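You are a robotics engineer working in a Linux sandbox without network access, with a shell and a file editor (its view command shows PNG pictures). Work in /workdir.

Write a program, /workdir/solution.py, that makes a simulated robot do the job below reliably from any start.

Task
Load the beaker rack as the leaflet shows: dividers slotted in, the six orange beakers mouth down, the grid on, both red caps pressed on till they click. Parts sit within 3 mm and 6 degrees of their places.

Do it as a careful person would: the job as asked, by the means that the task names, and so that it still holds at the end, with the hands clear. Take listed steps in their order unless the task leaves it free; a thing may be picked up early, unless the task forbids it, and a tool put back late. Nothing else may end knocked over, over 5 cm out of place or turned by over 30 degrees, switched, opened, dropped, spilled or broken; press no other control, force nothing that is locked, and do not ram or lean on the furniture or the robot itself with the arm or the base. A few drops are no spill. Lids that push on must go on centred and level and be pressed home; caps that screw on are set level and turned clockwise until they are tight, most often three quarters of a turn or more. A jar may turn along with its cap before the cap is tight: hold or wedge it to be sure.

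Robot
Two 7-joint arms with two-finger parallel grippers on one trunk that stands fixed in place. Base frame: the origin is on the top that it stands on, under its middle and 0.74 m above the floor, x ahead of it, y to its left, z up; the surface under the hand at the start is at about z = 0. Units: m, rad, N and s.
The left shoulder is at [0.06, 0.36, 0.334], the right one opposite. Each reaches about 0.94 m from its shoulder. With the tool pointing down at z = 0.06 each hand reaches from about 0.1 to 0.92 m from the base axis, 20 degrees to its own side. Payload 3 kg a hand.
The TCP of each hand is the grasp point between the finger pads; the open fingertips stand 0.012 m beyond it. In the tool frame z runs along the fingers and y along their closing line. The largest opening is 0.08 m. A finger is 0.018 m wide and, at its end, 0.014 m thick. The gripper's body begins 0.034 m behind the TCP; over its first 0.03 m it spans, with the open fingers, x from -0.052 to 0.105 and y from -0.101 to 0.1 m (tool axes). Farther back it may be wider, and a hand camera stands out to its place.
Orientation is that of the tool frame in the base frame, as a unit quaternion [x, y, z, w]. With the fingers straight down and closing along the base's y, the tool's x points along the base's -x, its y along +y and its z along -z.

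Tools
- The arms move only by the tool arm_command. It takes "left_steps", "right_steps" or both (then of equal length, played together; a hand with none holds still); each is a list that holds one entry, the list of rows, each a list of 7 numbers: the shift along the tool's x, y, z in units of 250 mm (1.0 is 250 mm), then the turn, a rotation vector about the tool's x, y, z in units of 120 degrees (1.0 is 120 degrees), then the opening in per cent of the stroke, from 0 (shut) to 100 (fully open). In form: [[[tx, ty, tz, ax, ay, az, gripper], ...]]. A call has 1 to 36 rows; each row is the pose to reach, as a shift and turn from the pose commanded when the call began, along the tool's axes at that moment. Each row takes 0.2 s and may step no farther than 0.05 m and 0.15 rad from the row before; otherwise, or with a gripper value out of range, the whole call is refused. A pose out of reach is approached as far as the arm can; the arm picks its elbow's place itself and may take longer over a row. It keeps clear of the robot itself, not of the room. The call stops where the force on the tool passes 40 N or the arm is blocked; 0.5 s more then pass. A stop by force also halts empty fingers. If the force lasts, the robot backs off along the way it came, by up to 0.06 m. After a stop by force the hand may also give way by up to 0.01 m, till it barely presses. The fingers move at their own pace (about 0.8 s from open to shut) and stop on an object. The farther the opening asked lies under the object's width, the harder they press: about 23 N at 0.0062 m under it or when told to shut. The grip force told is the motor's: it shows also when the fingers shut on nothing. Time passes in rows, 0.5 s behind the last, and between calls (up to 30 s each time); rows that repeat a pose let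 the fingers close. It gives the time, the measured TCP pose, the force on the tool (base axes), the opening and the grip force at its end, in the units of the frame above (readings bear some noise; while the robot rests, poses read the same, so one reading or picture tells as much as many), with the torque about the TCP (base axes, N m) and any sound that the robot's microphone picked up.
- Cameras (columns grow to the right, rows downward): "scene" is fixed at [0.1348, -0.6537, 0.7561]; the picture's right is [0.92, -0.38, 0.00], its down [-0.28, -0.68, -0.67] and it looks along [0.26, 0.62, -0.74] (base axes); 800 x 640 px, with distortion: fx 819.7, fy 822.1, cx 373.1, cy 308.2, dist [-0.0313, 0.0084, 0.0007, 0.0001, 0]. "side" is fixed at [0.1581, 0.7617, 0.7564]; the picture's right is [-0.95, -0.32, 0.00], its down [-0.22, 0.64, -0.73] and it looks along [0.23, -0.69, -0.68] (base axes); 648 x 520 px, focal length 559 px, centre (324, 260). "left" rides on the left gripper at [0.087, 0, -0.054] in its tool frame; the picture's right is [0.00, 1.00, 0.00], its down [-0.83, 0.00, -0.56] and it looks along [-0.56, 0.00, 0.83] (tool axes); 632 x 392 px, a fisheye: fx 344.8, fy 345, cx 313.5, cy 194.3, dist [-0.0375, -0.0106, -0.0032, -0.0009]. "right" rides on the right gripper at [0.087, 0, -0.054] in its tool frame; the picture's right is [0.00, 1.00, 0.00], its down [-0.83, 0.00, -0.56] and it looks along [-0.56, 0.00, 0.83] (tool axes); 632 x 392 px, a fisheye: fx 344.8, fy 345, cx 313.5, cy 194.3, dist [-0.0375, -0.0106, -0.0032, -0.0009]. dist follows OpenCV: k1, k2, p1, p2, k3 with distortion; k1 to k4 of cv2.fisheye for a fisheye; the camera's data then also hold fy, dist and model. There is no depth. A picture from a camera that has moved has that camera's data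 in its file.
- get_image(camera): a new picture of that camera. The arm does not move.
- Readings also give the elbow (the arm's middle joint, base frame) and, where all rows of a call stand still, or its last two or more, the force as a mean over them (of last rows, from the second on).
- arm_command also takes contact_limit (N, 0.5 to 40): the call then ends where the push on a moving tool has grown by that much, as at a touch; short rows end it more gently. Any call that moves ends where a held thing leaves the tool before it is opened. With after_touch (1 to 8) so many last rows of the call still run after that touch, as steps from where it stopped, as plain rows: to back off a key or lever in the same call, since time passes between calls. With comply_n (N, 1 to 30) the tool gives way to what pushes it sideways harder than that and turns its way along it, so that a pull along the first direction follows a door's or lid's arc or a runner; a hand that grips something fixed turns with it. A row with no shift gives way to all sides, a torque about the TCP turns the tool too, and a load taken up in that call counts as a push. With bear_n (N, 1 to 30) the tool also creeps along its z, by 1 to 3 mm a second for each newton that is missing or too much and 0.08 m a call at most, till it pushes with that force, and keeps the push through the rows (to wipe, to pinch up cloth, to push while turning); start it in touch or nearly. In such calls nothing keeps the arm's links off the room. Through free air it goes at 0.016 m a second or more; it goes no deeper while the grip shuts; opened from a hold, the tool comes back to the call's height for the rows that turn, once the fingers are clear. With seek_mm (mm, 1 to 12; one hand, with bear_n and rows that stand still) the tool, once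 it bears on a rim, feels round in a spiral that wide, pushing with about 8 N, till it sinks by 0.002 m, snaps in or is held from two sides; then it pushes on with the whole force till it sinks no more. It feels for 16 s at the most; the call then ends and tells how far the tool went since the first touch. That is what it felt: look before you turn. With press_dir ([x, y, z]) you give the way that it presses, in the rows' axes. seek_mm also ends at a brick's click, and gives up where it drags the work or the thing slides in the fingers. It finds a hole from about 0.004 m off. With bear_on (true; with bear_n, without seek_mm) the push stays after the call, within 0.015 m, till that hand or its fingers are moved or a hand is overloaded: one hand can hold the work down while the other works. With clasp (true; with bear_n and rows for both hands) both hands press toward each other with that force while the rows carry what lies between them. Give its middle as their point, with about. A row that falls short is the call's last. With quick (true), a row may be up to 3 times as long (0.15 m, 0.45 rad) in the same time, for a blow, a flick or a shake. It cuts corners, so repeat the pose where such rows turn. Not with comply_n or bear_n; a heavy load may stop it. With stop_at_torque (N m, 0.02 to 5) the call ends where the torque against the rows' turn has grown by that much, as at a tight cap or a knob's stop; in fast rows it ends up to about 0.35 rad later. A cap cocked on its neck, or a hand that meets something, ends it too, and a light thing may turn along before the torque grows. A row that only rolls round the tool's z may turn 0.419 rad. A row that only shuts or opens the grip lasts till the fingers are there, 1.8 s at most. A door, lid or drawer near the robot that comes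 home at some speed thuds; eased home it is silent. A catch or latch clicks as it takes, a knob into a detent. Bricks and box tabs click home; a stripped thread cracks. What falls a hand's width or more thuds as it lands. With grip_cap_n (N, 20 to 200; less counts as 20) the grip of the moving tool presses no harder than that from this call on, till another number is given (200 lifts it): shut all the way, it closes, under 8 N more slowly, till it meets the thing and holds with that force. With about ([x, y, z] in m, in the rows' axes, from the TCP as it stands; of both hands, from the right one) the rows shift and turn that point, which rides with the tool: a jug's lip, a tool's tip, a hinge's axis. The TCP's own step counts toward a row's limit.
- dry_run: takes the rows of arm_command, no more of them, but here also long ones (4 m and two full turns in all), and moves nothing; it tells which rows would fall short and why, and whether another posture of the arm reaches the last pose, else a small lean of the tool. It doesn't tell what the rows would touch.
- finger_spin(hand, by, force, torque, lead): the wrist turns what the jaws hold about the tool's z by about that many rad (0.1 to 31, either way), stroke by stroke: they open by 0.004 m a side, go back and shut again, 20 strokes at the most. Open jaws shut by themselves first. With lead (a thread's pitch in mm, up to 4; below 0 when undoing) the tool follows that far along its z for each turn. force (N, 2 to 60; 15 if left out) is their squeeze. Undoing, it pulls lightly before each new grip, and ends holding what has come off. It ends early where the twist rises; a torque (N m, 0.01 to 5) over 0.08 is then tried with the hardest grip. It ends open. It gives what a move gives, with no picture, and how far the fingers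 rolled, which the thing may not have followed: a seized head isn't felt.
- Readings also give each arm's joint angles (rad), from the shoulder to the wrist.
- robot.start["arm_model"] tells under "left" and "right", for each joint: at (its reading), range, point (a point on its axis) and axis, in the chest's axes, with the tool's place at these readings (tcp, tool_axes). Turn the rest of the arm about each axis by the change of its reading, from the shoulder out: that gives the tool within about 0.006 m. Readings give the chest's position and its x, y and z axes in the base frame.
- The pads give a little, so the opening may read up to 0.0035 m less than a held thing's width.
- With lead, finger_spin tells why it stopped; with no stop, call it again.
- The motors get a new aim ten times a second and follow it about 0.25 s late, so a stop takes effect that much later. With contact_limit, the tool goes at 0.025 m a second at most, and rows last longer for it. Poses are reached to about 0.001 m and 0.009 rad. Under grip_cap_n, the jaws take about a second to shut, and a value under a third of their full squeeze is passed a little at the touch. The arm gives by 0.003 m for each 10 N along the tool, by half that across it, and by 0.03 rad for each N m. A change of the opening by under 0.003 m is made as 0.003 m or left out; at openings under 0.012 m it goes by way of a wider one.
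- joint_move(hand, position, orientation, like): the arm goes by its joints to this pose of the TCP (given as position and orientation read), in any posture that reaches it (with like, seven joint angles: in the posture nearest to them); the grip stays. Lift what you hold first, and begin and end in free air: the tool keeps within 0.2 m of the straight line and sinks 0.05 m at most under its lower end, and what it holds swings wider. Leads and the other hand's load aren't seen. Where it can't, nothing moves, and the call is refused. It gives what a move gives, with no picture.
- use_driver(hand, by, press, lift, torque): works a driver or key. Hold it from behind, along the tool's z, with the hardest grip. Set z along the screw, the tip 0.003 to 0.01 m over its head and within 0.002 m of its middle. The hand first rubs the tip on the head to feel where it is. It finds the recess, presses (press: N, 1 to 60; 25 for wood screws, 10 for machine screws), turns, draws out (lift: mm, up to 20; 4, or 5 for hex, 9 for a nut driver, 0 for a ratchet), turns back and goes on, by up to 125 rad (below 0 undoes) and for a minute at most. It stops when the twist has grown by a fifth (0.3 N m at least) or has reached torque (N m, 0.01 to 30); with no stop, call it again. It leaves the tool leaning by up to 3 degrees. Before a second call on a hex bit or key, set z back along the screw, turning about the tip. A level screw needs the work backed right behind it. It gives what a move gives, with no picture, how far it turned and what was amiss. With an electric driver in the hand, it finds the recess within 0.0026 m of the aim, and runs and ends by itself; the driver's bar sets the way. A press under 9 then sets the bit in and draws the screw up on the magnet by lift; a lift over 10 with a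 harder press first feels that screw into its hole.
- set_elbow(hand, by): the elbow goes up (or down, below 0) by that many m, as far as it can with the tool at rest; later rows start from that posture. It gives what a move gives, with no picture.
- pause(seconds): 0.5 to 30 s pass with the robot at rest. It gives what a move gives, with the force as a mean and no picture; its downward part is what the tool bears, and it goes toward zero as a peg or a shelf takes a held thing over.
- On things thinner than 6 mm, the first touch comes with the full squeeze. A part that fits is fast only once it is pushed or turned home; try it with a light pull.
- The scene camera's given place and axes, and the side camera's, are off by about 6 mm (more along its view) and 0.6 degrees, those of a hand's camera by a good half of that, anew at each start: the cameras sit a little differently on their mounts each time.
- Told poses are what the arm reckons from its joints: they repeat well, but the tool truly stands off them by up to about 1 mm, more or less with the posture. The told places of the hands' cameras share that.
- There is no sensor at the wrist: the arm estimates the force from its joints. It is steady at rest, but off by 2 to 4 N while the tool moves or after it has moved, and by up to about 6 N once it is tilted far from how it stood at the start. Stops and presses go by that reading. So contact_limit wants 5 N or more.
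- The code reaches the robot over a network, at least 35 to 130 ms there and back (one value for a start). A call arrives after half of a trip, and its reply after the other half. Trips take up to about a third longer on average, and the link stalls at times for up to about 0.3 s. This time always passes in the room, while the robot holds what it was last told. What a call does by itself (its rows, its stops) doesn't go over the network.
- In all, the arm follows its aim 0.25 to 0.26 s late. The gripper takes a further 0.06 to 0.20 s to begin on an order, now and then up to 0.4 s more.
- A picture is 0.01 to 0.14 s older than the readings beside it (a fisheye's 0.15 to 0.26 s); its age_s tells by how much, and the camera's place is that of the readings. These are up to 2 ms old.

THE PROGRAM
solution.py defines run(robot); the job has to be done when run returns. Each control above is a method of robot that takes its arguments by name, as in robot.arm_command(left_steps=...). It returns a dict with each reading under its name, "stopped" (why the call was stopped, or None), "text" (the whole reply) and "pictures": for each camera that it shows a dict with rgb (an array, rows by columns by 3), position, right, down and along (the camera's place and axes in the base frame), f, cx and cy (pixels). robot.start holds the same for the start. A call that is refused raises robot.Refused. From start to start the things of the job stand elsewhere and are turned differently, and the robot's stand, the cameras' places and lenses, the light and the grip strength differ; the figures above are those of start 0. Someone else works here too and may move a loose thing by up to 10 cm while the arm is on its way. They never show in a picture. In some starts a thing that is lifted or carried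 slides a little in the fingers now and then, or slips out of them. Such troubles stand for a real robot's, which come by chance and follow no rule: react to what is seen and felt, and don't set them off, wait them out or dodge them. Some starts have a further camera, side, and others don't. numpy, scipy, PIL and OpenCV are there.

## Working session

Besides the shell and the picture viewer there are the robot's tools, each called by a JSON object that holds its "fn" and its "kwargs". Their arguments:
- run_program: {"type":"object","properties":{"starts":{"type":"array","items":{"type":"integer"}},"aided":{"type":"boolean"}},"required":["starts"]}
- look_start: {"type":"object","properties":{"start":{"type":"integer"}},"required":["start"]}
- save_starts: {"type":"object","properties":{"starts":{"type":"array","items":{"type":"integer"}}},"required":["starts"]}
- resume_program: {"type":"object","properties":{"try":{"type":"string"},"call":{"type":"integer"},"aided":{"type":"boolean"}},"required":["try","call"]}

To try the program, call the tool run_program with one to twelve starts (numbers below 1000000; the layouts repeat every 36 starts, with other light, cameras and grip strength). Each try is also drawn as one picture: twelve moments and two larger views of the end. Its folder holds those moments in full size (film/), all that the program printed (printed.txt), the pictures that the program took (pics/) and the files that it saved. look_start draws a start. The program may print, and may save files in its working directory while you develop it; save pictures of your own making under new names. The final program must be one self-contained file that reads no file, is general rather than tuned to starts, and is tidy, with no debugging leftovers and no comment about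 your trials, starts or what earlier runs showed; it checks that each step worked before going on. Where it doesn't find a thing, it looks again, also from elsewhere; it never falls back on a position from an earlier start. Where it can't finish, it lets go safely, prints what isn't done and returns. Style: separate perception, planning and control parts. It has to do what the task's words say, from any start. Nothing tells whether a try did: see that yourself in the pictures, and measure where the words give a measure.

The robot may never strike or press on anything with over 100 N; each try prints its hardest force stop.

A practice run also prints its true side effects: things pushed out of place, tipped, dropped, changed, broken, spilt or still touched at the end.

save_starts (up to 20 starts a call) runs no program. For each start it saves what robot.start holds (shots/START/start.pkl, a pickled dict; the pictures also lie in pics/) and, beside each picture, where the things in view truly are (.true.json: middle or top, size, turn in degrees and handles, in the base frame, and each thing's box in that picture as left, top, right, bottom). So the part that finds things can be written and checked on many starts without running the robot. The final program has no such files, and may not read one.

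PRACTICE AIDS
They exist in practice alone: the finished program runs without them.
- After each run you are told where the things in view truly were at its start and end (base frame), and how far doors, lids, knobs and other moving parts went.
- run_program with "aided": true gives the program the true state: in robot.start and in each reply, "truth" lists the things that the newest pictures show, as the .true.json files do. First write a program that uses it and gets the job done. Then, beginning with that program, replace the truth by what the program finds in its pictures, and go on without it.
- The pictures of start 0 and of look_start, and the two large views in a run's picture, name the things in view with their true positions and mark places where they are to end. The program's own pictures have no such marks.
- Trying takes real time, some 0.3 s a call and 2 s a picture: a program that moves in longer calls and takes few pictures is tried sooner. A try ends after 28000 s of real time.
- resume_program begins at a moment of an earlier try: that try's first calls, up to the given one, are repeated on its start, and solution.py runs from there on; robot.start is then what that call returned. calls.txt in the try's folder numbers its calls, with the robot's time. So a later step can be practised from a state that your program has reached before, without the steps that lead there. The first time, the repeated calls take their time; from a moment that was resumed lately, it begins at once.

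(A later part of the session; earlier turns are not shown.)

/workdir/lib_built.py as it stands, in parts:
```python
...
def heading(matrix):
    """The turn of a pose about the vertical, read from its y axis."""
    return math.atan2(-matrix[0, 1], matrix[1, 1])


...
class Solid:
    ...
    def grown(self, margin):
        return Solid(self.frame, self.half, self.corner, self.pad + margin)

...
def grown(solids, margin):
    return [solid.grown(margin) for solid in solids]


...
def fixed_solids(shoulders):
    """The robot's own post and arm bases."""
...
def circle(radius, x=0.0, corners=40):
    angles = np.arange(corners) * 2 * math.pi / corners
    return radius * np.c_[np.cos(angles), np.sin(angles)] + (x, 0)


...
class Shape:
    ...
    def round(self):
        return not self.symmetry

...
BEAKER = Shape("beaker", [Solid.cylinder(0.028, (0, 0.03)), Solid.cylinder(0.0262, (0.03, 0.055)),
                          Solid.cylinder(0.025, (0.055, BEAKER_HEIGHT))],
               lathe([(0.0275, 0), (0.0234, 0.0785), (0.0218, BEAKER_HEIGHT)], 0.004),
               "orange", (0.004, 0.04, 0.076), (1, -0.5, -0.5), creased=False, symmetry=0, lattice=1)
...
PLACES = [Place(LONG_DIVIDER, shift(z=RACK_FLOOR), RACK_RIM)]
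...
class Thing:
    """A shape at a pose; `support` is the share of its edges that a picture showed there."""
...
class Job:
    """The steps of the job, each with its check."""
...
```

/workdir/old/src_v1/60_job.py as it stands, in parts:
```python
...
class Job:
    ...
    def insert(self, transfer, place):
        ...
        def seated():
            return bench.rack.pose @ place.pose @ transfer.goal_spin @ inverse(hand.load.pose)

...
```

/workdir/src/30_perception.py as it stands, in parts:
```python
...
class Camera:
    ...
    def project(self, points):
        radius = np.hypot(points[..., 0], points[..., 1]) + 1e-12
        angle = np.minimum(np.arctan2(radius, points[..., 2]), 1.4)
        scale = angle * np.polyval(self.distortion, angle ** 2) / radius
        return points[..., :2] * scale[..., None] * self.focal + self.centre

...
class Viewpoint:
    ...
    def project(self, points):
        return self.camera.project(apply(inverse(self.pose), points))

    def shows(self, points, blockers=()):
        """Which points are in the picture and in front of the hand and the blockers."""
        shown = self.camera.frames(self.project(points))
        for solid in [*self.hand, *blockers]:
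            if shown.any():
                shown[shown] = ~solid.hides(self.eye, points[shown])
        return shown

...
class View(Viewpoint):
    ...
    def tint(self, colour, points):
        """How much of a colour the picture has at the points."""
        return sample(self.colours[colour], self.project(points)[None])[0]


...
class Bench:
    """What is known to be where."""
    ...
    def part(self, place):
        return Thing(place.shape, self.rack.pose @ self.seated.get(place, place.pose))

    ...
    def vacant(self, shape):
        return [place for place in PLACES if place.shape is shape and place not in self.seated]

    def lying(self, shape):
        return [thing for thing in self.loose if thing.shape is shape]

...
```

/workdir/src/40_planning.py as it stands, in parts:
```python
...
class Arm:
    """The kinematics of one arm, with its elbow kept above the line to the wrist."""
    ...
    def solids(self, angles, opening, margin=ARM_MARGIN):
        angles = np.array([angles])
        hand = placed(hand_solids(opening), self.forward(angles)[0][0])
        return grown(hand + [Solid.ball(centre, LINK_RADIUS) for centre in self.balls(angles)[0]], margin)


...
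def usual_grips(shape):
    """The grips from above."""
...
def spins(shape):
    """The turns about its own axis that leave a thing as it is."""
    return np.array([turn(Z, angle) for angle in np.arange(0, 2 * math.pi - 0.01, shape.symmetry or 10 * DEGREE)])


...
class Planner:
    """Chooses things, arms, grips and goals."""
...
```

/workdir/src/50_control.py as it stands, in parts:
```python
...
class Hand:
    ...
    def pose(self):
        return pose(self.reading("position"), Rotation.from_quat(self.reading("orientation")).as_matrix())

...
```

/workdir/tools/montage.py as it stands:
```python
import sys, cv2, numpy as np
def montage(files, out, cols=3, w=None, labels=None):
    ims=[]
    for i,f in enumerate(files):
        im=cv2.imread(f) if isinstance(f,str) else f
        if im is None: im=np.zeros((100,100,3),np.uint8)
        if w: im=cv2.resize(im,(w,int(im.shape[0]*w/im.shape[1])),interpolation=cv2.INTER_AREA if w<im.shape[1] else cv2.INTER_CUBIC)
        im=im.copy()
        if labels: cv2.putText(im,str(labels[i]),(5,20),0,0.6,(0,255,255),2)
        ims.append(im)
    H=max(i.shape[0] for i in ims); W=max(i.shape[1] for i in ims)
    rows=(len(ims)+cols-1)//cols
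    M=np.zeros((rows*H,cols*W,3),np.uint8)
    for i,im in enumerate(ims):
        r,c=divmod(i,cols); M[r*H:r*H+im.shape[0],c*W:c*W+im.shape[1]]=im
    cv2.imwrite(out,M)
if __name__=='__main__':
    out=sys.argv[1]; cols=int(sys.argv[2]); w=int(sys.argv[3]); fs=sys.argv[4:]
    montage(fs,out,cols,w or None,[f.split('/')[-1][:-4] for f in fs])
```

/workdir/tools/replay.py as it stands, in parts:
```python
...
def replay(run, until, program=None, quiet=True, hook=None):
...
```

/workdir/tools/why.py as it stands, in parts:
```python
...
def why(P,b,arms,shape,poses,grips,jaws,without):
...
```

```bash
cd /workdir; cat tools/devlog.py; cat tools/replay.py; ls runs/024_start34; grep -n -E "moved (cap|beaker)|SETBACK|search" runs/024_start34/notes.txt | head -20
```

```text
# ---- development wrapper: records the calls of a try -------------------------
_real_run = run
_NOTES = []
_T0 = __import__("time").time()
np.set_printoptions(precision=1, suppress=True, linewidth=200)


def tw(matrix):
    return "[" + " ".join("%.1f" % v for v in untwist(matrix) * np.repeat([1e3, 57.3], 3)) + "]"


def between(first, second, frame=None):
    frame = first if frame is None else frame
    return tw(inverse(frame) @ second @ inverse(first) @ frame)


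def extra(reply):
    usual = ("left", "right", "chest", "time", "pictures", "truth", "text", "stops so far")
    return {k: str(v)[11:62] if k == "stopped" else v for k, v in reply.items() if not k.startswith(usual + ("stopped in",)) and v is not None}


def note(*items):
    def show(t):
        if isinstance(t, Thing):
            return "%s(%.4f %.4f %.4f y%.1f l%.1f s%.2f)" % (t.shape.name, *t.pose[:3, 3], np.degrees(heading(t.pose)), np.degrees(lean(t.pose)), t.support)
        return "%.4g" % t if isinstance(t, float) else str(t)
    _NOTES.append("#%d " % (len(REC.log) - 1) + " ".join(map(show, items)))


class _Recorder:
    def __init__(self, robot):
        self._robot, self.start, self.Refused, self.log = robot, robot.start, robot.Refused, []
        self.log.append(("start", {}, self._slim(robot.start)))
        globals()["REC"] = self

    def _slim(self, reply):
        out = {k: v for k, v in reply.items() if k != "pictures"}
        out["pictures"] = {c: {k: v for k, v in p.items() if k != "rgb"} for c, p in reply.get("pictures", {}).items()}
        if "truth" in reply:
            self.truth = reply["truth"]
        return out

    def __getattr__(self, name):
        def call(**kw):
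            try:
                reply = getattr(self._robot, name)(**kw)
            except self._robot.Refused as e:
                self.log.append((name, kw, {"refused": str(e)}))
                note("REFUSED", str(e)[:200])
                raise
            self.log.append((name, kw, self._slim(reply)))
            if name != "get_image" and extra(reply):
                note("    >", extra(reply))
            return reply
        return call


def run(robot):
    import pickle, traceback
    rec = _Recorder(robot)
    try:
        _real_run(rec)
    except Exception:
        note(traceback.format_exc())
        raise
    finally:
        import time
        note("wall %.0f cpu %.0f" % (time.time() - _T0, time.process_time()))
        pickle.dump(rec.log, open("log.pkl", "wb"))
        open("notes.txt", "w").write("\n".join(_NOTES) + "\n")


# ---- forced drops, to practise the recoveries ----------------------------------
DROPS = {}   # shape name -> chance per carry
#DROPS#
_follow = Hand.follow
_STATE = {"rng": None, "load": None, "rows": None, "count": {}}


def _dropping(self, poses, **options):
    poses = list(poses)
    if _STATE["rng"] is None:
        _STATE["rng"] = np.random.default_rng(int(1e4 * abs(sum(REC.start["left_position"]) + 7 * sum(REC.start["right_position"]))) + sum(int(p["rgb"].sum()) for p in REC.start["pictures"].values()))
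    rng = _STATE["rng"]
    if self.load is not None and self.load is not _STATE["load"] and self.asked == 0:
        name = self.load.shape.name
        _STATE["load"] = self.load
        fresh = self.load.usual and _STATE["count"].get(name, 0) < 1
        _STATE["rows"] = int(rng.integers(4, 26)) if fresh and rng.random() < DROPS.get(name, 0) else None
    if self.load is None or _STATE["rows"] is None or options:
        return _follow(self, poses, **options)
    k = _STATE["rows"]
    if k >= len(poses):
        _STATE["rows"] -= len(poses)
        return _follow(self, poses, **options)
    _STATE["rows"] = None
    load = self.load
    _STATE["count"][load.shape.name] = 1
    local, part = inverse(self.pose), poses[:min(k + 3, 34)]
    rows = [[*untwist(local @ p)[:3] / ROW_SHIFT, *untwist(local @ p)[3:] / ROW_TURN, 0 if i < len(part) - 3 else min(100, 100 * (self.width + 0.01) / STROKE)] for i, p in enumerate(part)]
    self.link.call("arm_command", **{f"{self.side}_steps": [np.array(rows).tolist()]})
    note("FORCED DROP", load.shape.name, self.pose[:3, 3] * 1000)
    self.load = None
    raise Loss(Thing(load.shape, self.pose @ load.pose))


Hand.follow = _dropping
"""Feeds a recorded try to a program (its own, or the current one) up to a call; gives the module and the job."""
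import glob, pickle, cv2, types, sys, numpy as np
class Stop(BaseException): pass
class Fake:
    class Refused(Exception): pass
    def __init__(s, run, until):
        s.log=pickle.load(open(f'/workdir/runs/{run}/log.pkl','rb')); s.k=0; s.until=until
        files=sorted(glob.glob(f'/workdir/runs/{run}/pics/*.png'),key=lambda f:int(f.split('/')[-1].split('_')[0]))
        s.files=dict(zip([k for k,e in enumerate(s.log) if e[0]=='get_image'],[f for f in files if '/000_' not in f]))
        s.start=dict(s.log[0][2]); s.start['pictures']={c:dict(p,rgb=cv2.imread(f'/workdir/runs/{run}/pics/000_{c}.png')[...,::-1].copy()) for c,p in s.start['pictures'].items()}
    def __getattr__(s,name):
        def call(**kw):
            s.k+=1
            if s.k>s.until or s.k>=len(s.log): raise Stop
            n,k0,r=s.log[s.k]
            if n!=name: print('DIVERGED at',s.k,n,name); raise Stop
            if 'refused' in r: raise s.Refused(r['refused'])
            r=dict(r)
            if n=='get_image': r['pictures']={kw['camera']:dict(r['pictures'][kw['camera']],rgb=cv2.imread(s.files[s.k])[...,::-1].copy())}
            return r
        return call
def replay(run, until, program=None, quiet=True, hook=None):
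    m=types.ModuleType('prog'); sys.modules['prog']=m
    path=program or f'/workdir/runs/{run}/solution.py'
    exec(compile(open(path).read(),path,'exec'),m.__dict__)
    if hook: hook(m)
    fake=Fake(run,until); rec=m._Recorder(fake); job=m.Job(rec); frames={}
    try: job.run()
    except Stop:
        tb=sys.exc_info()[2]
        while tb: frames[tb.tb_frame.f_code.co_name]=dict(tb.tb_frame.f_locals); tb=tb.tb_next
    if not quiet: print('\n'.join(n[:200] for n in m._NOTES))
    return m,job,frames
calls.txt
film
film.png
log.pkl
notes.txt
pics
printed.txt
solution.py
12:#78 SETBACK the long divider does not go in [ 275.1 -183.3   78.4]
50:#219 moved cap(0.5402 0.1199 -0.0002 y-0.0 l0.2 s0.95)
52:#226 moved cap(0.5453 0.1275 -0.0022 y0.0 l0.1 s0.98)
66:#269 moved cap(0.4697 0.0548 -0.0003 y-0.0 l0.1 s0.93)
67:#269 moved cap(0.5459 0.1285 -0.0033 y0.0 l0.1 s0.97)
97:#350 moved cap(0.4701 0.0581 -0.0033 y-0.0 l0.2 s0.78)
98:#350 moved cap(0.5407 0.1265 -0.0042 y0.0 l0.1 s0.68)
100:#357 moved cap(0.4701 0.0583 -0.0034 y-0.0 l0.1 s0.78)
102:#364 moved cap(0.4701 0.0583 -0.0033 y0.0 l0.2 s0.78)
103:#364 moved cap(0.5408 0.1264 -0.0040 y0.0 l0.1 s0.69)
105:#371 moved cap(0.4702 0.0601 -0.0036 y0.0 l0.0 s0.81)
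106:#371 moved cap(0.5411 0.1268 -0.0043 y-0.0 l0.1 s0.69)
108:#378 moved cap(0.4698 0.0609 -0.0039 y-0.0 l0.0 s0.81)
109:#378 moved cap(0.5407 0.1266 -0.0044 y-0.0 l0.1 s0.69)
111:#385 moved cap(0.5410 0.1261 -0.0045 y-0.0 l0.1 s0.69)
113:#392 moved cap(0.4702 0.0579 -0.0033 y-0.0 l0.0 s0.72)
114:#392 moved cap(0.5408 0.1259 -0.0042 y0.0 l0.1 s0.67)
116:#399 moved cap(0.4698 0.0600 -0.0039 y-0.0 l0.0 s0.82)
117:#399 moved cap(0.5408 0.1270 -0.0043 y0.0 l0.1 s0.70)
119:#406 moved cap(0.4701 0.0586 -0.0038 y-0.0 l0.0 s0.74)
```

```bash
cd /workdir; cat tools/data.py; cat tmp/show.py tmp/pics.py tmp/zoom.py; cat tools/plan.py
```

```text
"""Loads recorded tries as views."""
import pickle, glob, json, cv2, numpy as np, sys
import lib_built as L
def log(run): return pickle.load(open(f'/workdir/runs/{run}/log.pkl','rb'))
def pictures(run):
    """(side, picture, readings) for each get_image of the run"""
    lg=log(run); files=[f for f in sorted(glob.glob(f'/workdir/runs/{run}/pics/*.png'),key=lambda f:int(f.split('/')[-1].split('_')[0])) if '/000_' not in f]
    out=[]; last=lg[0][2]; k=0
    for name,kw,rep in lg[1:]:
        if name=='get_image' and 'pictures' in rep:
            side=kw['camera']; p=dict(rep['pictures'][side]); p['rgb']=cv2.imread(files[k])[...,::-1].copy(); p['file']=files[k]; k+=1
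            out.append((side,p,last))
        elif 'left_position' in rep: last=rep
    return out
def truth(run):
    T={}
    for t in log(run)[0][2].get('truth',[]): T.setdefault(t['name'],[]).append(t)
    return T
def view(cam,side,p,rd):
    axes=np.array([p['right'],p['down'],p['along']]).T
    turned=L.Rotation.from_matrix(axes@L.CAMERA_MOUNT[:3,:3].T).as_matrix()
    v=L.View(cam,p['rgb'],L.pose(rd[f'{side}_position'],turned),rd[f'{side}_width']); v.side=side; v.p=p; v.rd=rd
    return v
def views(run):
    cams={}; out=[]
    for side,p,rd in pictures(run):
        if side not in cams: cams[side]=L.Camera(p)
        out.append(view(cams[side],side,p,rd))
    return out
def draw(view,things,scale=1,blockers=(),crop=None):
    im=np.clip(view.rgb,0,255).astype(np.uint8)[...,::-1]
    im=cv2.resize(im,None,fx=scale,fy=scale,interpolation=cv2.INTER_CUBIC)
    P=[]
    for t in things:
        o=L.Outline(t,view,t.pose,blockers)
        if len(o.pixels)<2: continue
        d,w=o.match(1.5); P.append(o.pixels)
        for p,dd,ww in zip(o.pixels,d,w):
            q=((p+0.5)*scale-0.5).round().astype(int)
            cv2.circle(im,(int(q[0]),int(q[1])),0 if scale<2 else 1,(0,255,255) if abs(dd)<1.2 and ww>0.3 else (255,0,255),-1)
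    if crop and P:
        c=(np.vstack(P).max(0)+np.vstack(P).min(0))/2*scale; x=int(np.clip(c[0]-crop[0]/2,0,im.shape[1]-crop[0])); y=int(np.clip(c[1]-crop[1]/2,0,im.shape[0]-crop[1])); im=im[y:y+crop[1],x:x+crop[0]]
    return im
def desc(t): return '%s(%.4f %.4f %.4f yaw %.1f lean %.1f s %.2f)'%(t.shape.name,*t.pose[:3,3],np.degrees(L.heading(t.pose)),np.degrees(L.lean(t.pose)),t.support)
import sys; sys.path.insert(0,'tools')
import data, numpy as np, lib_built as L
np.set_printoptions(precision=2,suppress=True,linewidth=200)
lg=data.log(sys.argv[1]); st=lg[0][2]; arms={s:L.Arm(st,s) for s in L.SIDES}
for k in range(int(sys.argv[2]),int(sys.argv[3])+1):
    n,kw,r=lg[k]
    if n=='get_image': continue
    side='left' if 'left_steps' in kw or kw.get('hand')=='left' else 'right'
    if side+'_position' not in r: print(k,r); continue
    P=L.pose(r[side+'_position'],L.Rotation.from_quat(r[side+'_orientation']).as_matrix())
    a,room=arms[side].solve([P])
    print(k,side,len(kw.get(side+'_steps',[[]])[0]),{a:b for a,b in kw.items() if 'steps' not in a},'t%.1f'%r['time'],np.array(r[side+'_position'])*1e3,'q',np.array(r[side+'_joint angles']),'mine',a[0],'F',r[side+'_ft_force'],(r['stopped'] or '')[:90])
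    if len(sys.argv)>4: print('     ',r['text'][:int(sys.argv[4])].replace('\n',' | '))
import sys; sys.path.insert(0,'tools')
import data, cv2, numpy as np, glob
from montage import montage
run=sys.argv[1]; lg=data.log(run); files=[f for f in sorted(glob.glob(f'/workdir/runs/{run}/pics/*.png'),key=lambda f:int(f.split('/')[-1].split('_')[0])) if '/000_' not in f]
idx=[k for k,(n,kw,r) in enumerate(lg) if n=='get_image']; F=dict(zip(idx,files))
sel=[k for k in idx if any(int(a.split('-')[0])<=k<=int(a.split('-')[-1]) for a in sys.argv[3:])]
ims=[cv2.imread(F[k]) for k in sel]
ims=[(255*(i/255.)**0.7).astype(np.uint8) for i in ims]
cols=int(sys.argv[2])
montage(ims,'tmp/a.png',cols,min(632,1500//cols),sel); print(sel)
import sys; sys.path.insert(0,'tools')
import data, cv2, numpy as np, glob
from montage import montage
ims=[];lab=[]
for a in sys.argv[3:]:
    run,k,x,y=a.split(':'); lg=data.log(run); files=[f for f in sorted(glob.glob(f'/workdir/runs/{run}/pics/*.png'),key=lambda f:int(f.split('/')[-1].split('_')[0])) if '/000_' not in f]
    idx=[k for k,(n,kw,r) in enumerate(lg) if n=='get_image']; F=dict(zip(idx,files))
    r=int(sys.argv[2]); im=cv2.imread(F[int(k)]); x=int(np.clip(int(x),r,632-r)); y=int(np.clip(int(y),r,392-r))
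    im=im[y-r:y+r,x-r:x+r]; im=(255*(im/max(120,im.max()))**0.7).astype(np.uint8)
    ims.append(im); lab.append(k)
montage(ims,'tmp/a.png',int(sys.argv[1]),1500//int(sys.argv[1]),lab)
"""Plans whole jobs offline on the surveyed benches."""
import os,time
from benches import *
import lib_built as L
if os.environ.get('PARK'):
    az=float(os.environ['PARK'])*DEGREE
    L.parking=lambda arm:(lambda sg:pose((arm.shoulder[0]+0.4*math.cos(az),arm.shoulder[1]+sg*0.4*math.sin(az),0.34))@downward(az*sg))(np.sign(arm.shoulder[1]))
def plan(s):
    b,arms=bench(s); t1=time.time(); out=[]; P=Planner(arms,b)
    for shape in ORDER:
        while b.vacant(shape) and len(out)<18:
            t=P.next_move(shape) if b.lying(shape) else None
            if t is None: out.append('NONE '+shape.name+str([x.middle[:2] for x in b.lying(shape)])); b.seated.update({p:p.pose for p in b.vacant(shape)}); b.loose=[x for x in b.loose if x.shape is not shape]; break
            g=t.take.grip.tool; out.append('%s%s%.0f %.1f'%(t.take.side[0].upper(),shape.name[0],np.degrees(np.arcsin(g[2,0])),t.mark))
            b.replace(t.take.thing)
            if t.place: b.seated[t.place]=t.place.pose
            else: out[-1]+=' RELAY%s'%t.take.thing.middle[:2]; b.loose.append(Thing(shape,resting(t.goal)))
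    print(s,'|'.join(out),'%.0fs'%(time.time()-t1),flush=True)
if __name__=='__main__':
    for s in sys.argv[1:]: plan(int(s))
```

```bash
cd /workdir; export OMP_NUM_THREADS=1 OPENBLAS_NUM_THREADS=1; cat > tmp/fm.py <<'EOF'
import sys; sys.path.insert(0,'tools')
import numpy as np, cv2
from replay import replay
from montage import montage
run,until=sys.argv[1],int(sys.argv[2])
ims=[];lab=[]
def hook(m):
    old=m.Bench.forget_moved
    def fm(self,views):
        for thing in self.loose:
            if thing.shape.round:
                for view in views:
                    core=(3*thing.skin+thing.middle)/4
                    shown=view.shows(core,m.grown(self.solids(thing),0.003))
                    if shown.mean()>0.6:
                        t=view.tint(thing.shape.colour,core[shown]).mean()
                        px=view.project(thing.middle)
                        if t<0.8: print(len(m.REC.log)-1,thing.shape.name,'tint %.2f'%t,'shown %.2f'%shown.mean(),'dist %.3f'%np.linalg.norm(view.eye-thing.middle),px)
                        if t<0.55:
                            im=np.clip(view.rgb,0,255).astype(np.uint8)[...,::-1].copy()
                            im=cv2.copyMakeBorder(im,40,40,40,40,0); x,y=px.astype(int)+40
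                            c=cv2.resize(im[y-30:y+30,x-30:x+30],None,fx=5,fy=5,interpolation=cv2.INTER_CUBIC)
                            for p in view.project(core): cv2.circle(c,tuple(((p-px.astype(int)+30.5)*5).astype(int).tolist()),1,(0,255,255),-1)
                            ims.append(c); lab.append(len(m.REC.log)-1)
        return old(self,views)
    m.Bench.forget_moved=fm
replay(run,until,hook=hook)
montage(ims,'tmp/a.png',5,300,lab)
EOF
timeout 500 python3 tmp/fm.py 024_start34 365
```

```text
182 cap tint 0.65 shown 1.00 dist 0.719 [583.5  65.4]
182 cap tint 0.69 shown 1.00 dist 0.637 [561.6  71.5]
219 cap tint 0.55 shown 1.00 dist 0.804 [594.7  34.4]
219 cap tint 0.63 shown 1.00 dist 0.720 [576.4  36.6]
226 cap tint 0.66 shown 1.00 dist 0.722 [574.3  38. ]
226 cap tint 0.53 shown 1.00 dist 0.815 [593.1  35.4]
233 cap tint 0.59 shown 1.00 dist 0.722 [575.7  38. ]
233 cap tint 0.57 shown 1.00 dist 0.816 [594.4  35.6]
269 cap tint 0.34 shown 1.00 dist 0.760 [ 58.8 305.6]
269 cap tint 0.30 shown 1.00 dist 0.835 [ 29.6 295.6]
350 cap tint 0.45 shown 1.00 dist 0.706 [ 83.1 308.4]
350 cap tint 0.55 shown 1.00 dist 0.645 [614.1 250.2]
350 cap tint 0.26 shown 0.96 dist 0.750 [ 45.5 293.4]
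350 cap tint 0.60 shown 1.00 dist 0.712 [597.2 286.8]
357 cap tint 0.51 shown 1.00 dist 0.706 [ 81.8 307.4]
357 cap tint 0.57 shown 1.00 dist 0.645 [614.7 250.1]
364 cap tint 0.46 shown 1.00 dist 0.706 [ 81.2 308.1]
364 cap tint 0.57 shown 1.00 dist 0.645 [614.1 250. ]
364 cap tint 0.24 shown 0.96 dist 0.750 [ 43.7 293. ]
364 cap tint 0.64 shown 1.00 dist 0.711 [597.2 286.8]
```

```bash
cd /workdir; grep -v -E "confirm|gripped|  rack|    >" runs/024_start4/notes.txt | cut -c1-220 | tail -50; cat runs/024_start4/printed.txt | tail -5
```

```text
#102 pick left short divider(0.3342 0.1822 0.0077 y180.0 l0.1 s0.94) moved [1.3 -1.1 -0.3 0.0 -0.1 0.2] grip [-36.0 0.0 50.0 0.0 172.0 0.0] 5.29 place
#118 inserted left True [-0.3 -0.2 -0.1 0.0 -0.0 0.2] [-1.3, 0.5, 2.2]
#129   placed 433 0.85 [-0.2  0.   1.2  0.  -0.   0.1]
#137 pick left short divider(0.3340 0.1304 0.0088 y180.0 l0.3 s0.93) moved [1.3 -0.9 0.8 -0.2 -0.2 0.1] grip [-36.0 0.0 50.0 0.0 172.0 0.0] 5.3 place
#153 inserted left True [0.4 -0.0 1.3 -0.2 -0.1 -0.2] [-1.4, -1.3, 1.3]
#164     other 492 0.83 [ 0.7  0.1  1.   0.  -0.1  0.2]
#164   placed 427 0.83 [ 0.3 -0.2  1.   0.  -0.  -0. ]
#177 pick right beaker(0.1921 -0.4057 -0.0012 y-0.0 l0.3 s1.00) moved [-0.1 0.0 -0.2 0.0 -0.3 -0.0] grip [0.0 0.0 81.0 -0.0 -124.0 -0.0] 2.5 place
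#187   load 22 1 [-0.0 0.0 -0.0 -0.0 -0.0 -0.0]
#189   load 22 1 [-0.0 -0.0 -0.1 0.0 -0.1 0.0]
#192 inserted right False [0.1 0.2 1.7 0.0 -0.1 0.0] [-1.0, -3.3, -0.4]
#204   placed 147 0.86 [-0.1  1.8 -0.   0.  -0.  -0. ]
#215 pick right beaker(0.1970 -0.3086 -0.0013 y-0.0 l0.4 s1.00) moved [0.3 -0.3 0.7 -0.3 -0.0 -0.0] grip [0.0 0.0 81.0 -0.0 -128.0 -0.0] 2.82 place
#225   load 22 0.95 [0.1 0.1 0.2 -0.0 0.1 -0.0]
#227   load 22 0.95 [0.0 0.0 -0.0 -0.0 0.0 -0.0]
#230 inserted right False [0.1 -0.1 0.9 -0.4 0.2 -0.1] [0.2, -2.6, 1.3]
#242     other 150 0.81 [-0.2  1.6 -0.1  0.  -0.1 -0. ]
#242   placed 136 0.92 [-0.  -0.1 -0.   0.  -0.  -0. ]
#249 pick right beaker(0.4921 -0.4235 -0.0012 y0.0 l0.1 s1.00) moved [0.1 -0.0 -0.7 0.2 0.0 0.0] grip [0.0 0.0 81.0 -0.0 -156.0 -0.0] 4.9 place
#260   load 64 0.95 [0.0 -0.0 0.1 0.0 0.2 0.1]
#262   load 64 0.97 [0.1 0.1 0.0 -0.0 0.1 -0.1]
#265 inserted right False [0.6 0.2 0.8 -0.0 -0.0 0.4] [-0.2, 0.2, -0.4]
#276     other 132 0.89 [-0.1  1.7 -0.   0.  -0.1 -0. ]
#276     other 152 0.87 [ 0.2 -0.3  0.   0.  -0.  -0. ]
#276   placed 186 0.84 [ 1.  0.  0.  0.  0. -0.]
#287 pick left beaker(0.4145 -0.3157 -0.0004 y-0.0 l0.3 s1.00) moved [0.9 1.1 -0.0 -0.1 -0.2 -0.0] grip [0.0 0.0 81.0 -0.0 -172.0 -0.0] 5.14 place
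#297   load 68 0.69 [0.0 -0.1 0.1 0.0 -0.2 0.0]
#299   load 67 0.97 [0.0 -0.1 0.2 0.1 0.4 0.1]
#302 inserted left False [-0.6 -0.3 2.1 -0.1 -0.0 -0.1] [-1.6, -1.0, -1.0]
#314     other 172 0.8 [-0.1  1.6  0.  -0.  -0.   0. ]
#314     other 201 0.8 [-0.1 -0.2  0.1  0.1 -0.  -0. ]
#314     other 193 0.69 [ 0.8  0.3  0.1  0.   0.1 -0. ]
#314   placed 207 0.76 [-1.4 -1.4  0.1  0.   0.  -0. ]
#314 SETBACK a beaker does not sit in its place [ 183.6 -142.4  179.5]
#322 pick left beaker(0.2056 -0.1307 0.0072 y2.1 l1.3 s0.87) moved [0.2 0.1 0.5 0.2 -0.1 -0.0] grip [0.0 0.0 81.0 0.0 180.0 0.0] 5.37 place
#337 inserted left False [0.7 0.1 1.1 -0.3 -0.1 -0.1] [-1.6, -0.8, 2.6]
#348     other 159 0.87 [-0.1  1.5  0.2 -0.  -0.   0. ]
#348     other 170 0.79 [-0.2 -0.3  0.3  0.1 -0.  -0. ]
#348     other 176 0.74 [ 1.  -0.   0.3  0.   0.   0. ]
#348   placed 194 0.77 [ 0.7 -0.2  0.1  0.  -0.  -0. ]
#355 pick left beaker(0.3125 -0.3307 -0.0004 y0.0 l0.2 s0.96) moved [0.6 1.0 0.6 0.0 -0.0 -0.0] grip [0.0 0.0 81.0 -0.0 -172.0 -0.0] 5.14 place
#367   load 68 0.75 [0.3 0.0 0.2 0.0 0.6 -0.0]
#369   load 68 0.91 [0.0 -0.0 -0.1 0.0 -0.3 -0.0]
#372 inserted left False [0.2 0.3 1.2 -0.3 -0.3 -0.2] [-1.3, -1.3, 0.7]
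#382     other 152 0.88 [-0.2  1.8  0.3  0.  -0.  -0. ]
#382     other 154 0.95 [-0.   0.1  0.4  0.1  0.  -0. ]
#382     other 101 0.91 [1.1 0.1 0.3 0.  0.1 0. ]
#382     other 169 0.83 [ 0.8 -0.1  0.3  0.   0.  -0. ]
#382   placed 181 0.79 [-0.4 -0.1  0.2 -0.  -0.   0. ]
#384 wall 1262 cpu 154
Stopped: no hand can take the beaker where it lies.
Not done: 1 x beaker not in place; 1 x grid not in place; 2 x cap not in place
```

```bash
cd /workdir; grep -v -E "confirm|gripped|    >|other" runs/024_start16/notes.txt | cut -c1-220 | tail -50; cat runs/024_start16/printed.txt | tail -5
```

```text
#220 inserted left False [0.6 -0.8 0.9 0.0 0.1 0.2] [1.1, 1.1, 0.5]
#232   rack 2014 0.87 [0.1 -0.2 -0.0 -0.0 0.0 -0.0]
#232   placed 158 0.92 [-0.4 -0.4  0.   0.  -0.  -0. ]
#241 pick right beaker(0.3345 -0.4639 -0.0004 y0.0 l0.1 s0.98) moved [0.2 0.2 1.5 0.1 -0.0 0.0] grip [0.0 0.0 81.0 -0.0 -148.0 -0.0] 4.5 place
#251   load 62 0.87 [-0.2 -0.1 0.1 0.0 -0.1 0.1]
#251   rack 656 0.93 [-0.3 0.3 0.0 -0.0 0.0 -0.0]
#253   load 62 0.9 [0.1 -0.1 -0.1 0.1 0.0 0.2]
#253   rack 1140 0.95 [0.1 0.0 0.0 0.0 -0.0 0.0]
#256 inserted right False [0.6 0.4 1.4 -0.3 -0.1 0.0] [0.6, -0.2, 0.3]
#267   rack 1892 0.84 [-0.3 -0.2 0.0 -0.0 0.0 -0.1]
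#267   placed 218 0.68 [ 1.5  0.5  0.   0.  -0.  -0. ]
#274 pick right beaker(0.4742 -0.4163 -0.0002 y-0.0 l0.1 s0.99) moved [-0.1 0.1 1.1 0.1 0.1 -0.0] grip [0.0 0.0 81.0 -0.0 -156.0 -0.0] 4.78 place
#274 moved cap(0.5240 0.2048 0.0007 y0.0 l0.3 s1.00)
#281 pick right beaker(0.4740 -0.4165 -0.0005 y-0.0 l0.1 s0.96) moved [-0.2 -0.2 -0.2 -0.0 0.0 -0.0] grip [0.0 0.0 81.0 -0.0 -156.0 -0.0] 4.78 place
#284 SETBACK the beaker is lost [ 474.6 -416.6  110.4]
#300   rack 1615 0.71 [0.2 -0.2 -0.0 0.0 -0.0 0.2]
#300 moved cap(0.1528 0.0120 0.0005 y0.0 l0.1 s1.00)
#300 search [ 0.5 -0.4  0. ] beaker(0.3622 -0.3357 -0.0013 y-0.0 l0.1 s1.00) beaker(0.4699 -0.2989 -0.0012 y-0.0 l0.1 s1.00) beaker(0.2349 -0.4165 -0.0015 y0.0 l0.1 s0.90) beaker(0.5309 -0.3840 -0.0005 y-0.0 l0.2 s0.97)
#307 pick right beaker(0.5306 -0.3840 -0.0007 y-0.0 l0.2 s0.97) moved [-0.2 -0.1 -0.2 0.0 -0.0 0.0] grip [0.0 0.0 81.0 -0.0 -156.0 -0.0] 4.8 place
#317   load 58 0.93 [0.2 -0.1 0.2 0.0 0.3 0.1]
#317   rack 676 0.84 [-0.3 0.2 0.0 -0.0 0.0 -0.1]
#319   load 58 0.81 [0.1 0.1 -0.1 -0.0 -0.0 -0.1]
#319   rack 1237 0.83 [0.1 -0.0 -0.0 0.0 -0.0 0.0]
#322 inserted right False [0.1 -0.6 0.7 -0.2 -0.2 0.2] [-0.2, 0.6, 1.5]
#334   rack 1835 0.83 [0.1 -0.1 -0.0 0.0 -0.0 0.0]
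#334   placed 168 0.78 [ 1.1 -0.5 -0.   0.  -0.  -0. ]
#344 pick left beaker(0.3628 -0.3363 -0.0006 y-0.0 l0.1 s1.00) moved [0.6 -0.5 0.6 -0.2 -0.1 -0.0] grip [0.0 0.0 74.0 0.0 180.0 0.0] 5.06 place
#354   load 62 0.98 [0.2 -0.0 0.3 0.0 0.5 0.0]
#354   rack 385 0.88 [0.6 -0.2 -0.0 0.0 -0.0 0.0]
#356   load 62 0.94 [-0.0 0.0 -0.0 0.1 -0.5 0.0]
#356   rack 638 0.9 [0.0 0.0 0.0 -0.0 0.0 -0.0]
#359 inserted left False [-0.3 -0.1 1.2 -0.1 0.4 -0.0] [0.0, -0.3, 1.9]
#370   rack 1300 0.8 [0.1 0.2 0.0 0.0 -0.0 0.1]
#370   placed 158 0.94 [-2.  -0.8  0.1  0.   0.  -0. ]
#370 SETBACK a beaker does not sit in its place [ 155.1 -123.1  176.8]
#379 pick left beaker(0.1442 -0.1590 0.0064 y9.6 l1.4 s0.88) moved [0.2 0.1 0.3 0.1 -0.1 -0.0] grip [0.0 0.0 81.0 0.0 180.0 0.0] 5.25 place
#389   rack 379 0.89 [-0.0 0.4 0.0 -0.0 0.0 -0.1]
#391   rack 655 0.89 [-0.0 -0.3 0.0 0.0 -0.0 0.0]
#394 inserted left False [0.8 -0.3 0.5 -0.4 0.2 0.3] [2.7, -0.3, 0.6]
#405   rack 1299 0.83 [-0.1 -0.1 0.0 0.0 -0.0 0.0]
#405   placed 156 0.93 [-0.4 -1.9  0.1 -0.   0.   0. ]
#413 pick left beaker(0.4704 -0.2992 -0.0003 y0.0 l0.1 s1.00) moved [0.5 -0.3 0.8 -0.2 -0.2 0.0] grip [0.0 0.0 74.0 -0.0 -172.0 -0.0] 5.14 place
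#423   load 55 0.76 [0.1 0.0 0.7 -0.0 0.3 -0.0]
#423   rack 512 0.82 [-0.0 -0.0 0.0 0.0 -0.0 0.0]
#425   load 55 1 [0.1 0.0 -0.1 0.0 -0.2 0.0]
#425   rack 888 0.82 [-0.0 -0.1 0.0 0.0 -0.0 0.0]
#428 inserted left False [-0.8 -0.2 0.4 -0.1 0.1 0.2] [1.4, 2.3, -0.2]
#438   rack 1293 0.77 [0.1 0.1 -0.0 -0.0 0.0 -0.0]
#438   placed 186 0.79 [-1.5  0.3  0.   0.  -0.  -0. ]
#440 wall 1398 cpu 174
Stopped: no hand can take the beaker where it lies.
Not done: 1 x beaker not in place; 1 x grid not in place; 2 x cap not in place
```

```bash
cd /workdir; export OMP_NUM_THREADS=1 OPENBLAS_NUM_THREADS=1; cat > tmp/st.py <<'EOF'
"""Saves the bench at the end of a recorded try."""
import sys; sys.path.insert(0,'tools')
import numpy as np, pickle
from replay import replay
run=sys.argv[1]; until=int(sys.argv[2])
import types
def hook(m):
    old=m.Job.run
    def run_(self):
        try: old(self)
        except m.GiveUp as e: print('GiveUp',e)
    m.Job.run=run_
m,job,frames=replay(run,until,hook=hook)
b=job.bench
T=lambda t:(t.shape.name,t.pose)
state=dict(table=b.table,bare=b.bare,leaflets=[T(t) for t in b.leaflets],rack=T(b.rack),stand=T(b.stand),loose=[T(t) for t in b.loose],seated={m.PLACES.index(p):v for p,v in b.seated.items()},start={k:v for k,v in m.REC.start.items() if k!='pictures'},shunned=job.planner.shunned,load={s:(T(h.load),h.load.width) for s,h in job.hands.items() if h.load})
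pickle.dump(state,open(f'tmp/state_{run}_{until}.pkl','wb'))
print(b.rack.pose[:3,3],np.degrees(m.heading(b.rack.pose)),[(t.shape.name,np.round(t.middle,3).tolist()) for t in b.loose],sorted(state['seated']))
EOF
cat > tools/state.py <<'EOF'
import pickle, lib_built as L
def load(name):
    s=pickle.load(open(f'/workdir/tmp/state_{name}.pkl','rb'))
    S={x.name:x for x in (L.RACK,L.STAND,L.LEAFLET,*L.ORDER)}
    T=lambda t:L.Thing(S[t[0]],t[1])
    arms={side:L.Arm(s['start'],side) for side in L.SIDES}
    b=L.Bench(L.fixed_solids([a.shoulder for a in arms.values()]))
    b.table,b.bare,b.leaflets,b.rack,b.stand,b.loose=s['table'],s['bare'],[T(t) for t in s['leaflets']],T(s['rack']),T(s['stand']),[T(t) for t in s['loose']]
    b.seated={L.PLACES[k]:v for k,v in s['seated'].items()}; b.unknown_height=0
    P=L.Planner(arms,b); P.shunned=s['shunned']
    return b,arms,P,s
EOF
(timeout 550 python3 tmp/st.py 024_start4 9999 > tmp/o1 2>&1 &  timeout 550 python3 tmp/st.py 024_start16 9999 > tmp/o2 2>&1; wait); cat tmp/o1 tmp/o2; cat tools/benches.py tools/why.py
```

```text
GiveUp no hand can take the beaker where it lies
[ 0.2 -0.2  0. ] 2.105638193354349 [('beaker', [0.302, -0.423, 0.039]), ('grid', [0.475, -0.069, 0.014]), ('cap', [0.194, 0.032, 0.009]), ('cap', [0.249, 0.043, 0.009])] [0, 1, 2, 3, 4, 5, 6, 7]
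GiveUp no hand can take the beaker where it lies
[ 0.2 -0.2  0. ] 9.574980988219188 [('beaker', [0.235, -0.416, 0.038]), ('grid', [0.481, -0.094, 0.015]), ('cap', [0.151, 0.014, 0.009]), ('cap', [0.524, 0.205, 0.009])] [0, 1, 2, 3, 4, 5, 6, 7]
"""Benches of the 36 layouts from the survey runs."""
from data import *
from lib_built import *
np.set_printoptions(precision=3,suppress=True,linewidth=200)
SHAPES={s.name:s for s in (RACK,STAND,LEAFLET,*ORDER)}
def folder(s): return f'{16+s//12:03d}_start{s}'
def bench(s):
    d=pickle.load(open(f'/workdir/runs/{folder(s)}/bench.pkl','rb')); st=log(folder(s))[0][2]
    arms={k:Arm(st,k) for k in SIDES}
    b=Bench(fixed_solids([a.shoulder for a in arms.values()])); b.table=d['table']; b.bare=d['bare']; b.unknown_height=0
    for n,p,sup in d['things']:
        t=Thing(SHAPES[n],p,sup)
        if t.shape is RACK: b.rack=t
        elif t.shape is STAND: b.stand=t
        elif t.shape is LEAFLET: b.leaflets.append(t)
        else: b.loose.append(t)
    return b,arms
def survey_views(s):
    d=pickle.load(open(f'/workdir/runs/{folder(s)}/bench.pkl','rb')); V=views(folder(s))
    for v in V: v.camera.mount=d['mounts'][v.side]
    return V
from plan import *
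def why(P,b,arms,shape,poses,grips,jaws,without):
    rows=[]
    for side,arm in arms.items():
        near=b.solids(*without)+[slab(0)]; high=[slab(b.height()),*b.tall(),*P.parked[opposite(side)]]
        for g in grips:
            tools=poses@g.tool
            ang,room=arm.solve(tools)
            ok=(room>0)&(tools[:,2,2]<-STEEP+0.2)
            name='%s z%.0f/%.0f'%(side,g.tool[2,3]*1e3,np.degrees(np.arcsin(g.tool[2,0])))
            if not ok.any(): continue
            low=Space(arm,near,getattr(g,jaws))
            f=nearest(carried(low.skin,tools[ok]),near,0.02); f2=low.clearance(tools[ok])[1]
            ab=Space(arm,high,STROKE,placed(shape.solids,inverse(g.tool)))
            tr,tf=ab.clearance(hovering(tools[ok],ab.skin,b.height()))
            m=np.min([f,f2,tf-0.01,(tr-0.02)/10],axis=0); k=np.argmax(m)
            rows.append((m[k],'    %s n%d spin %d hand %.0f link %.0f room %.2f top %.2f %.0f %s'%(name,ok.sum(),np.flatnonzero(ok)[k],f[k]*1e3,f2[k]*1e3,room[ok][k],tr[k],tf[k]*1e3,ang[ok][k].round(2))))
    for m,r in sorted(rows,reverse=True)[:7]: print(r)
if __name__=='__main__':
  for s,xy in ((4,(0.198,-0.308)),(22,(0.2,0.286)),(34,(0.19,-0.424))):
    b,arms=bench(s); P=Planner(arms,b)
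    t=min(b.loose,key=lambda t:np.linalg.norm(t.middle[:2]-xy))
    b.loose=[x for x in b.loose if x is t or ORDER.index(x.shape)>ORDER.index(t.shape)]
    b.seated={p:p.pose for p in PLACES[:8 if t.shape is BEAKER else 11]}
    print(s,t.middle,b.rack.middle)
    why(P,b,arms,t.shape,t.pose@spins(t.shape),usual_grips(t.shape)+other_grips(t.shape),'taking',[t])
```

View /workdir/runs/024_start4/film.png

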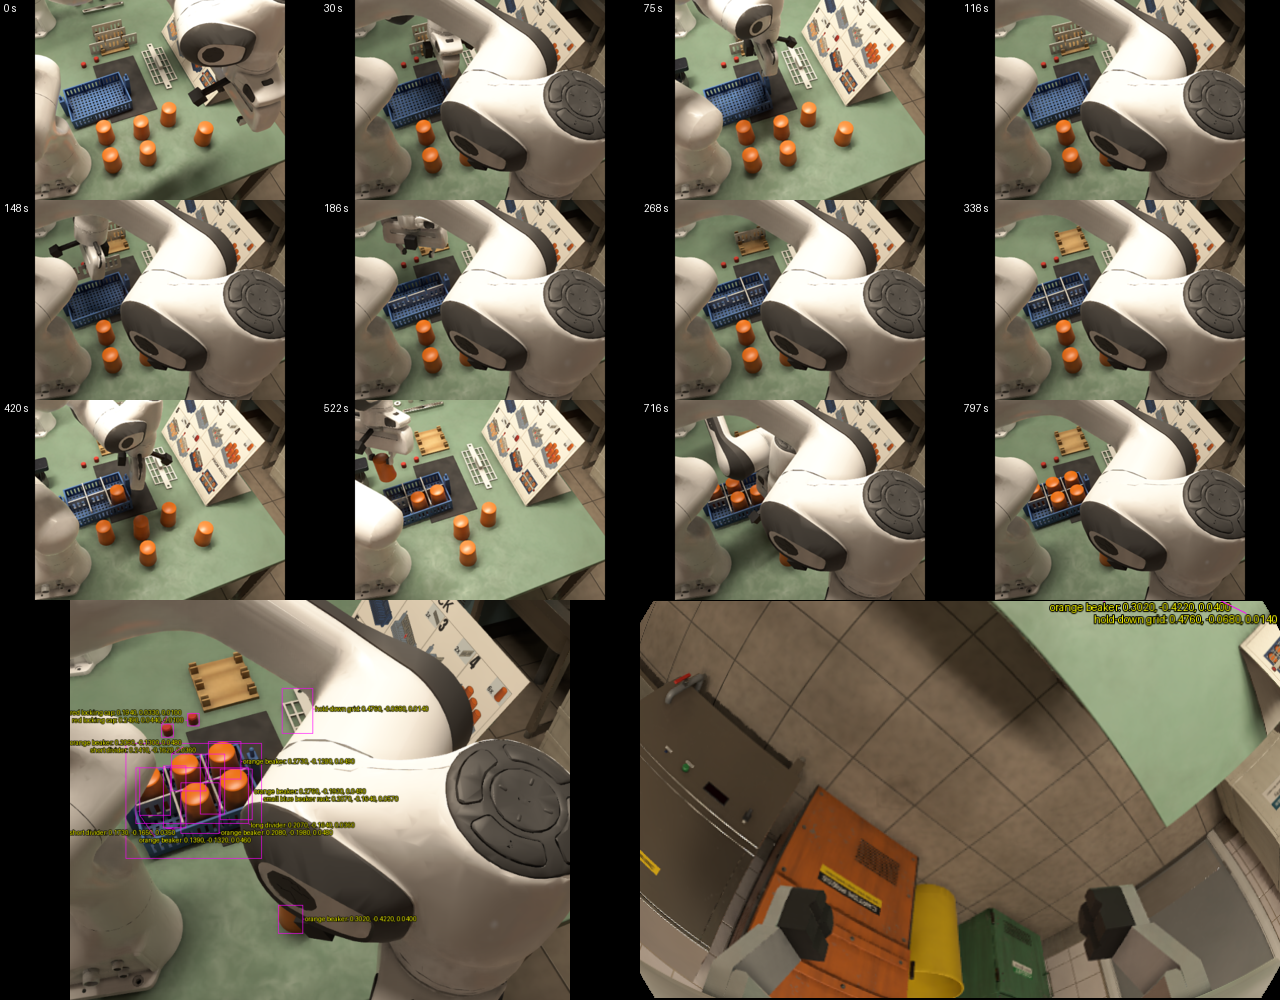

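```bash
cd /workdir; export OMP_NUM_THREADS=1 OPENBLAS_NUM_THREADS=1; cat > tmp/w1.py <<'EOF'
import sys; sys.path.insert(0,'tools'); sys.path.insert(0,'.')
from why import *
import state
for name in sys.argv[1:]:
    b,arms,P,s=state.load(name)
    t=b.lying(BEAKER)[0]
    print(name,t.middle,b.rack.middle)
    print(' take'); why(P,b,arms,BEAKER,t.pose@spins(BEAKER),usual_grips(BEAKER),'taking',[t])
    place=b.vacant(BEAKER)[0]
    print(' seat',b.part(place).middle); why(P,b,arms,BEAKER,b.part(place).pose@spins(BEAKER),usual_grips(BEAKER),'leaving',[t])
    keep=dict(b.seated); b.seated={p:v for p,v in keep.items() if p.shape is not BEAKER}
    print(' seat, rack empty'); why(P,b,arms,BEAKER,b.part(place).pose@spins(BEAKER),usual_grips(BEAKER),'leaving',[t])
EOF
timeout 500 python3 tmp/w1.py 024_start4_9999 024_start16_9999
```

```text
024_start4_9999 [ 0.302 -0.423  0.039] [ 0.207 -0.163  0.056]
 take
    right z81/56 n24 spin 0 hand 20 link 40 room 0.48 top 0.49 34 [-0.16  0.31  0.    2.53 -0.14  1.28 -0.05]
    right z81/52 n23 spin 0 hand 20 link 40 room 0.43 top 0.46 34 [-0.16  0.26  0.    2.57 -0.14  1.21 -0.05]
    right z81/48 n22 spin 0 hand 20 link 40 room 0.39 top 0.42 34 [-0.17  0.22  0.    2.62 -0.14  1.14 -0.05]
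    right z81/44 n22 spin 0 hand 20 link 40 room 0.34 top 0.38 34 [-0.18  0.17  0.    2.67 -0.14  1.07 -0.06]
    right z81/40 n20 spin 0 hand 20 link 40 room 0.29 top 0.34 34 [-0.18  0.13  0.    2.72 -0.14  0.99 -0.06]
    right z81/32 n18 spin 0 hand 20 link 40 room 0.19 top 0.26 34 [-0.2   0.04  0.    2.81 -0.14  0.84 -0.07]
    right z81/-40 n20 spin 12 hand 20 link 40 room 0.22 top 0.26 34 [-0.46  0.08  0.    2.79  0.46  0.93 -2.95]
 seat [ 0.14  -0.2    0.045]
    right z81/40 n10 spin 5 hand 1 link 1 room 0.06 top 0.14 20 [ 1.05 -0.05  0.    2.94  0.09  0.93  0.07]
    right z81/44 n12 spin 5 hand 1 link 1 room 0.11 top 0.17 28 [1.04 0.   0.   2.9  0.09 1.   0.06]
    right z74/40 n10 spin 4 hand 0 link 0 room 0.05 top 0.11 20 [ 0.99 -0.03  0.    2.95  0.19  0.9   0.09]
    left z81/-24 n25 spin 25 hand -1 link -1 room 0.59 top 0.63 10 [ 1.53  0.44  0.    2.25  1.2   0.13 -1.53]
    left z74/-24 n26 spin 28 hand -0 link -0 room 0.44 top 0.58 8 [ 1.27  0.49  0.    2.23 -1.32 -0.02  1.23]
    left z81/-32 n22 spin 25 hand -2 link -2 room 0.63 top 0.61 17 [ 1.52  0.45  0.    2.19  1.76  0.17 -2.09]
    right z81/48 n14 spin 5 hand -3 link -3 room 0.16 top 0.21 34 [1.04 0.05 0.   2.85 0.09 1.06 0.06]
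 seat, rack empty
    right z81/56 n18 spin 0 hand 10 link 10 room 0.11 top 0.11 30 [0.66 0.08 0.   2.9  0.57 1.09 0.11]
    right z81/52 n16 spin 1 hand 9 link 9 room 0.11 top 0.13 34 [0.75 0.05 0.   2.9  0.47 1.06 0.12]
    right z81/48 n14 spin 2 hand 9 link 9 room 0.10 top 0.14 34 [0.84 0.02 0.   2.91 0.38 1.02 0.12]
    right z81/44 n12 spin 2 hand 9 link 9 room 0.05 top 0.11 32 [ 0.86 -0.04  0.    2.95  0.38  0.96  0.14]
    right z81/40 n10 spin 2 hand 9 link 9 room 0.01 top 0.07 27 [ 0.89 -0.09  0.    3.    0.39  0.89  0.16]
    right z74/56 n18 spin 0 hand 3 link 3 room 0.12 top 0.10 33 [0.67 0.11 0.   2.89 0.58 1.07 0.1 ]
    right z74/52 n16 spin 0 hand 3 link 3 room 0.08 top 0.07 31 [0.7  0.06 0.   2.93 0.59 1.01 0.11]
024_start16_9999 [ 0.235 -0.416  0.038] [ 0.217 -0.18   0.057]
 take
    right z81/56 n18 spin 0 hand 20 link 40 room 0.27 top 0.28 34 [-0.18  0.2   0.    2.74 -0.16  1.18 -0.04]
    right z81/52 n17 spin 0 hand 20 link 40 room 0.22 top 0.25 34 [-0.18  0.15  0.    2.78 -0.16  1.12 -0.04]
    right z81/48 n15 spin 33 hand 20 link 40 room 0.18 top 0.23 34 [-0.39  0.1   0.    2.82  0.11  1.05  0.03]
    right z74/56 n19 spin 0 hand 20 link 40 room 0.27 top 0.28 34 [-0.18  0.23  0.    2.73 -0.16  1.16 -0.03]
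    right z74/52 n17 spin 0 hand 20 link 40 room 0.23 top 0.24 34 [-0.18  0.18  0.    2.78 -0.16  1.09 -0.04]
    right z74/48 n16 spin 34 hand 20 link 40 room 0.19 top 0.22 34 [-0.33  0.13  0.    2.81  0.02  1.04  0.01]
    right z81/44 n13 spin 34 hand 20 link 40 room 0.14 top 0.20 34 [-0.33  0.05  0.    2.87  0.02  0.99  0.01]
 seat [ 0.156 -0.225  0.046]
    right z81/44 n10 spin 5 hand 1 link 1 room 0.07 top 0.14 16 [ 1.   -0.03  0.    2.94 -0.05  0.99  0.01]
    right z81/40 n6 spin 5 hand 1 link 1 room 0.02 top 0.10 8 [ 0.99 -0.08  0.    2.98 -0.06  0.93  0.01]
    right z74/40 n6 spin 5 hand -0 link -0 room 0.03 top 0.09 8 [ 0.99 -0.05  0.    2.98 -0.06  0.9   0.01]
    right z81/48 n12 spin 4 hand -3 link -3 room 0.12 top 0.17 23 [0.93 0.02 0.   2.89 0.04 1.05 0.04]
    right z81/52 n14 spin 4 hand -3 link -3 room 0.16 top 0.20 31 [0.92 0.08 0.   2.84 0.04 1.11 0.03]
    right z81/-40 n6 spin 25 hand -3 link -3 room 0.01 top 0.08 34 [ 1.12 -0.09  0.    3.   -0.24  0.92 -3.19]
    right z74/48 n13 spin 4 hand -4 link -4 room 0.12 top 0.16 23 [0.93 0.05 0.   2.89 0.04 1.02 0.03]
 seat, rack empty
    right z81/56 n16 spin 0 hand 10 link 10 room 0.13 top 0.15 34 [0.61 0.09 0.   2.88 0.39 1.12 0.09]
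    right z81/48 n12 spin 1 hand 10 link 10 room 0.07 top 0.12 22 [ 0.71 -0.01  0.    2.94  0.31  1.02  0.1 ]
    right z81/52 n14 spin 0 hand 10 link 10 room 0.09 top 0.12 30 [0.63 0.03 0.   2.92 0.4  1.06 0.1 ]
    right z81/44 n10 spin 1 hand 10 link 10 room 0.03 top 0.09 16 [ 0.73 -0.06  0.    2.98  0.31  0.96  0.11]
    right z74/56 n16 spin 0 hand 3 link 3 room 0.14 top 0.14 34 [0.61 0.12 0.   2.87 0.4  1.1  0.08]
    right z74/52 n15 spin 0 hand 3 link 3 room 0.09 top 0.11 29 [0.63 0.06 0.   2.91 0.41 1.04 0.09]
    right z74/48 n13 spin 2 hand 3 link 3 room 0.10 top 0.14 20 [0.78 0.04 0.   2.91 0.22 1.01 0.07]
```

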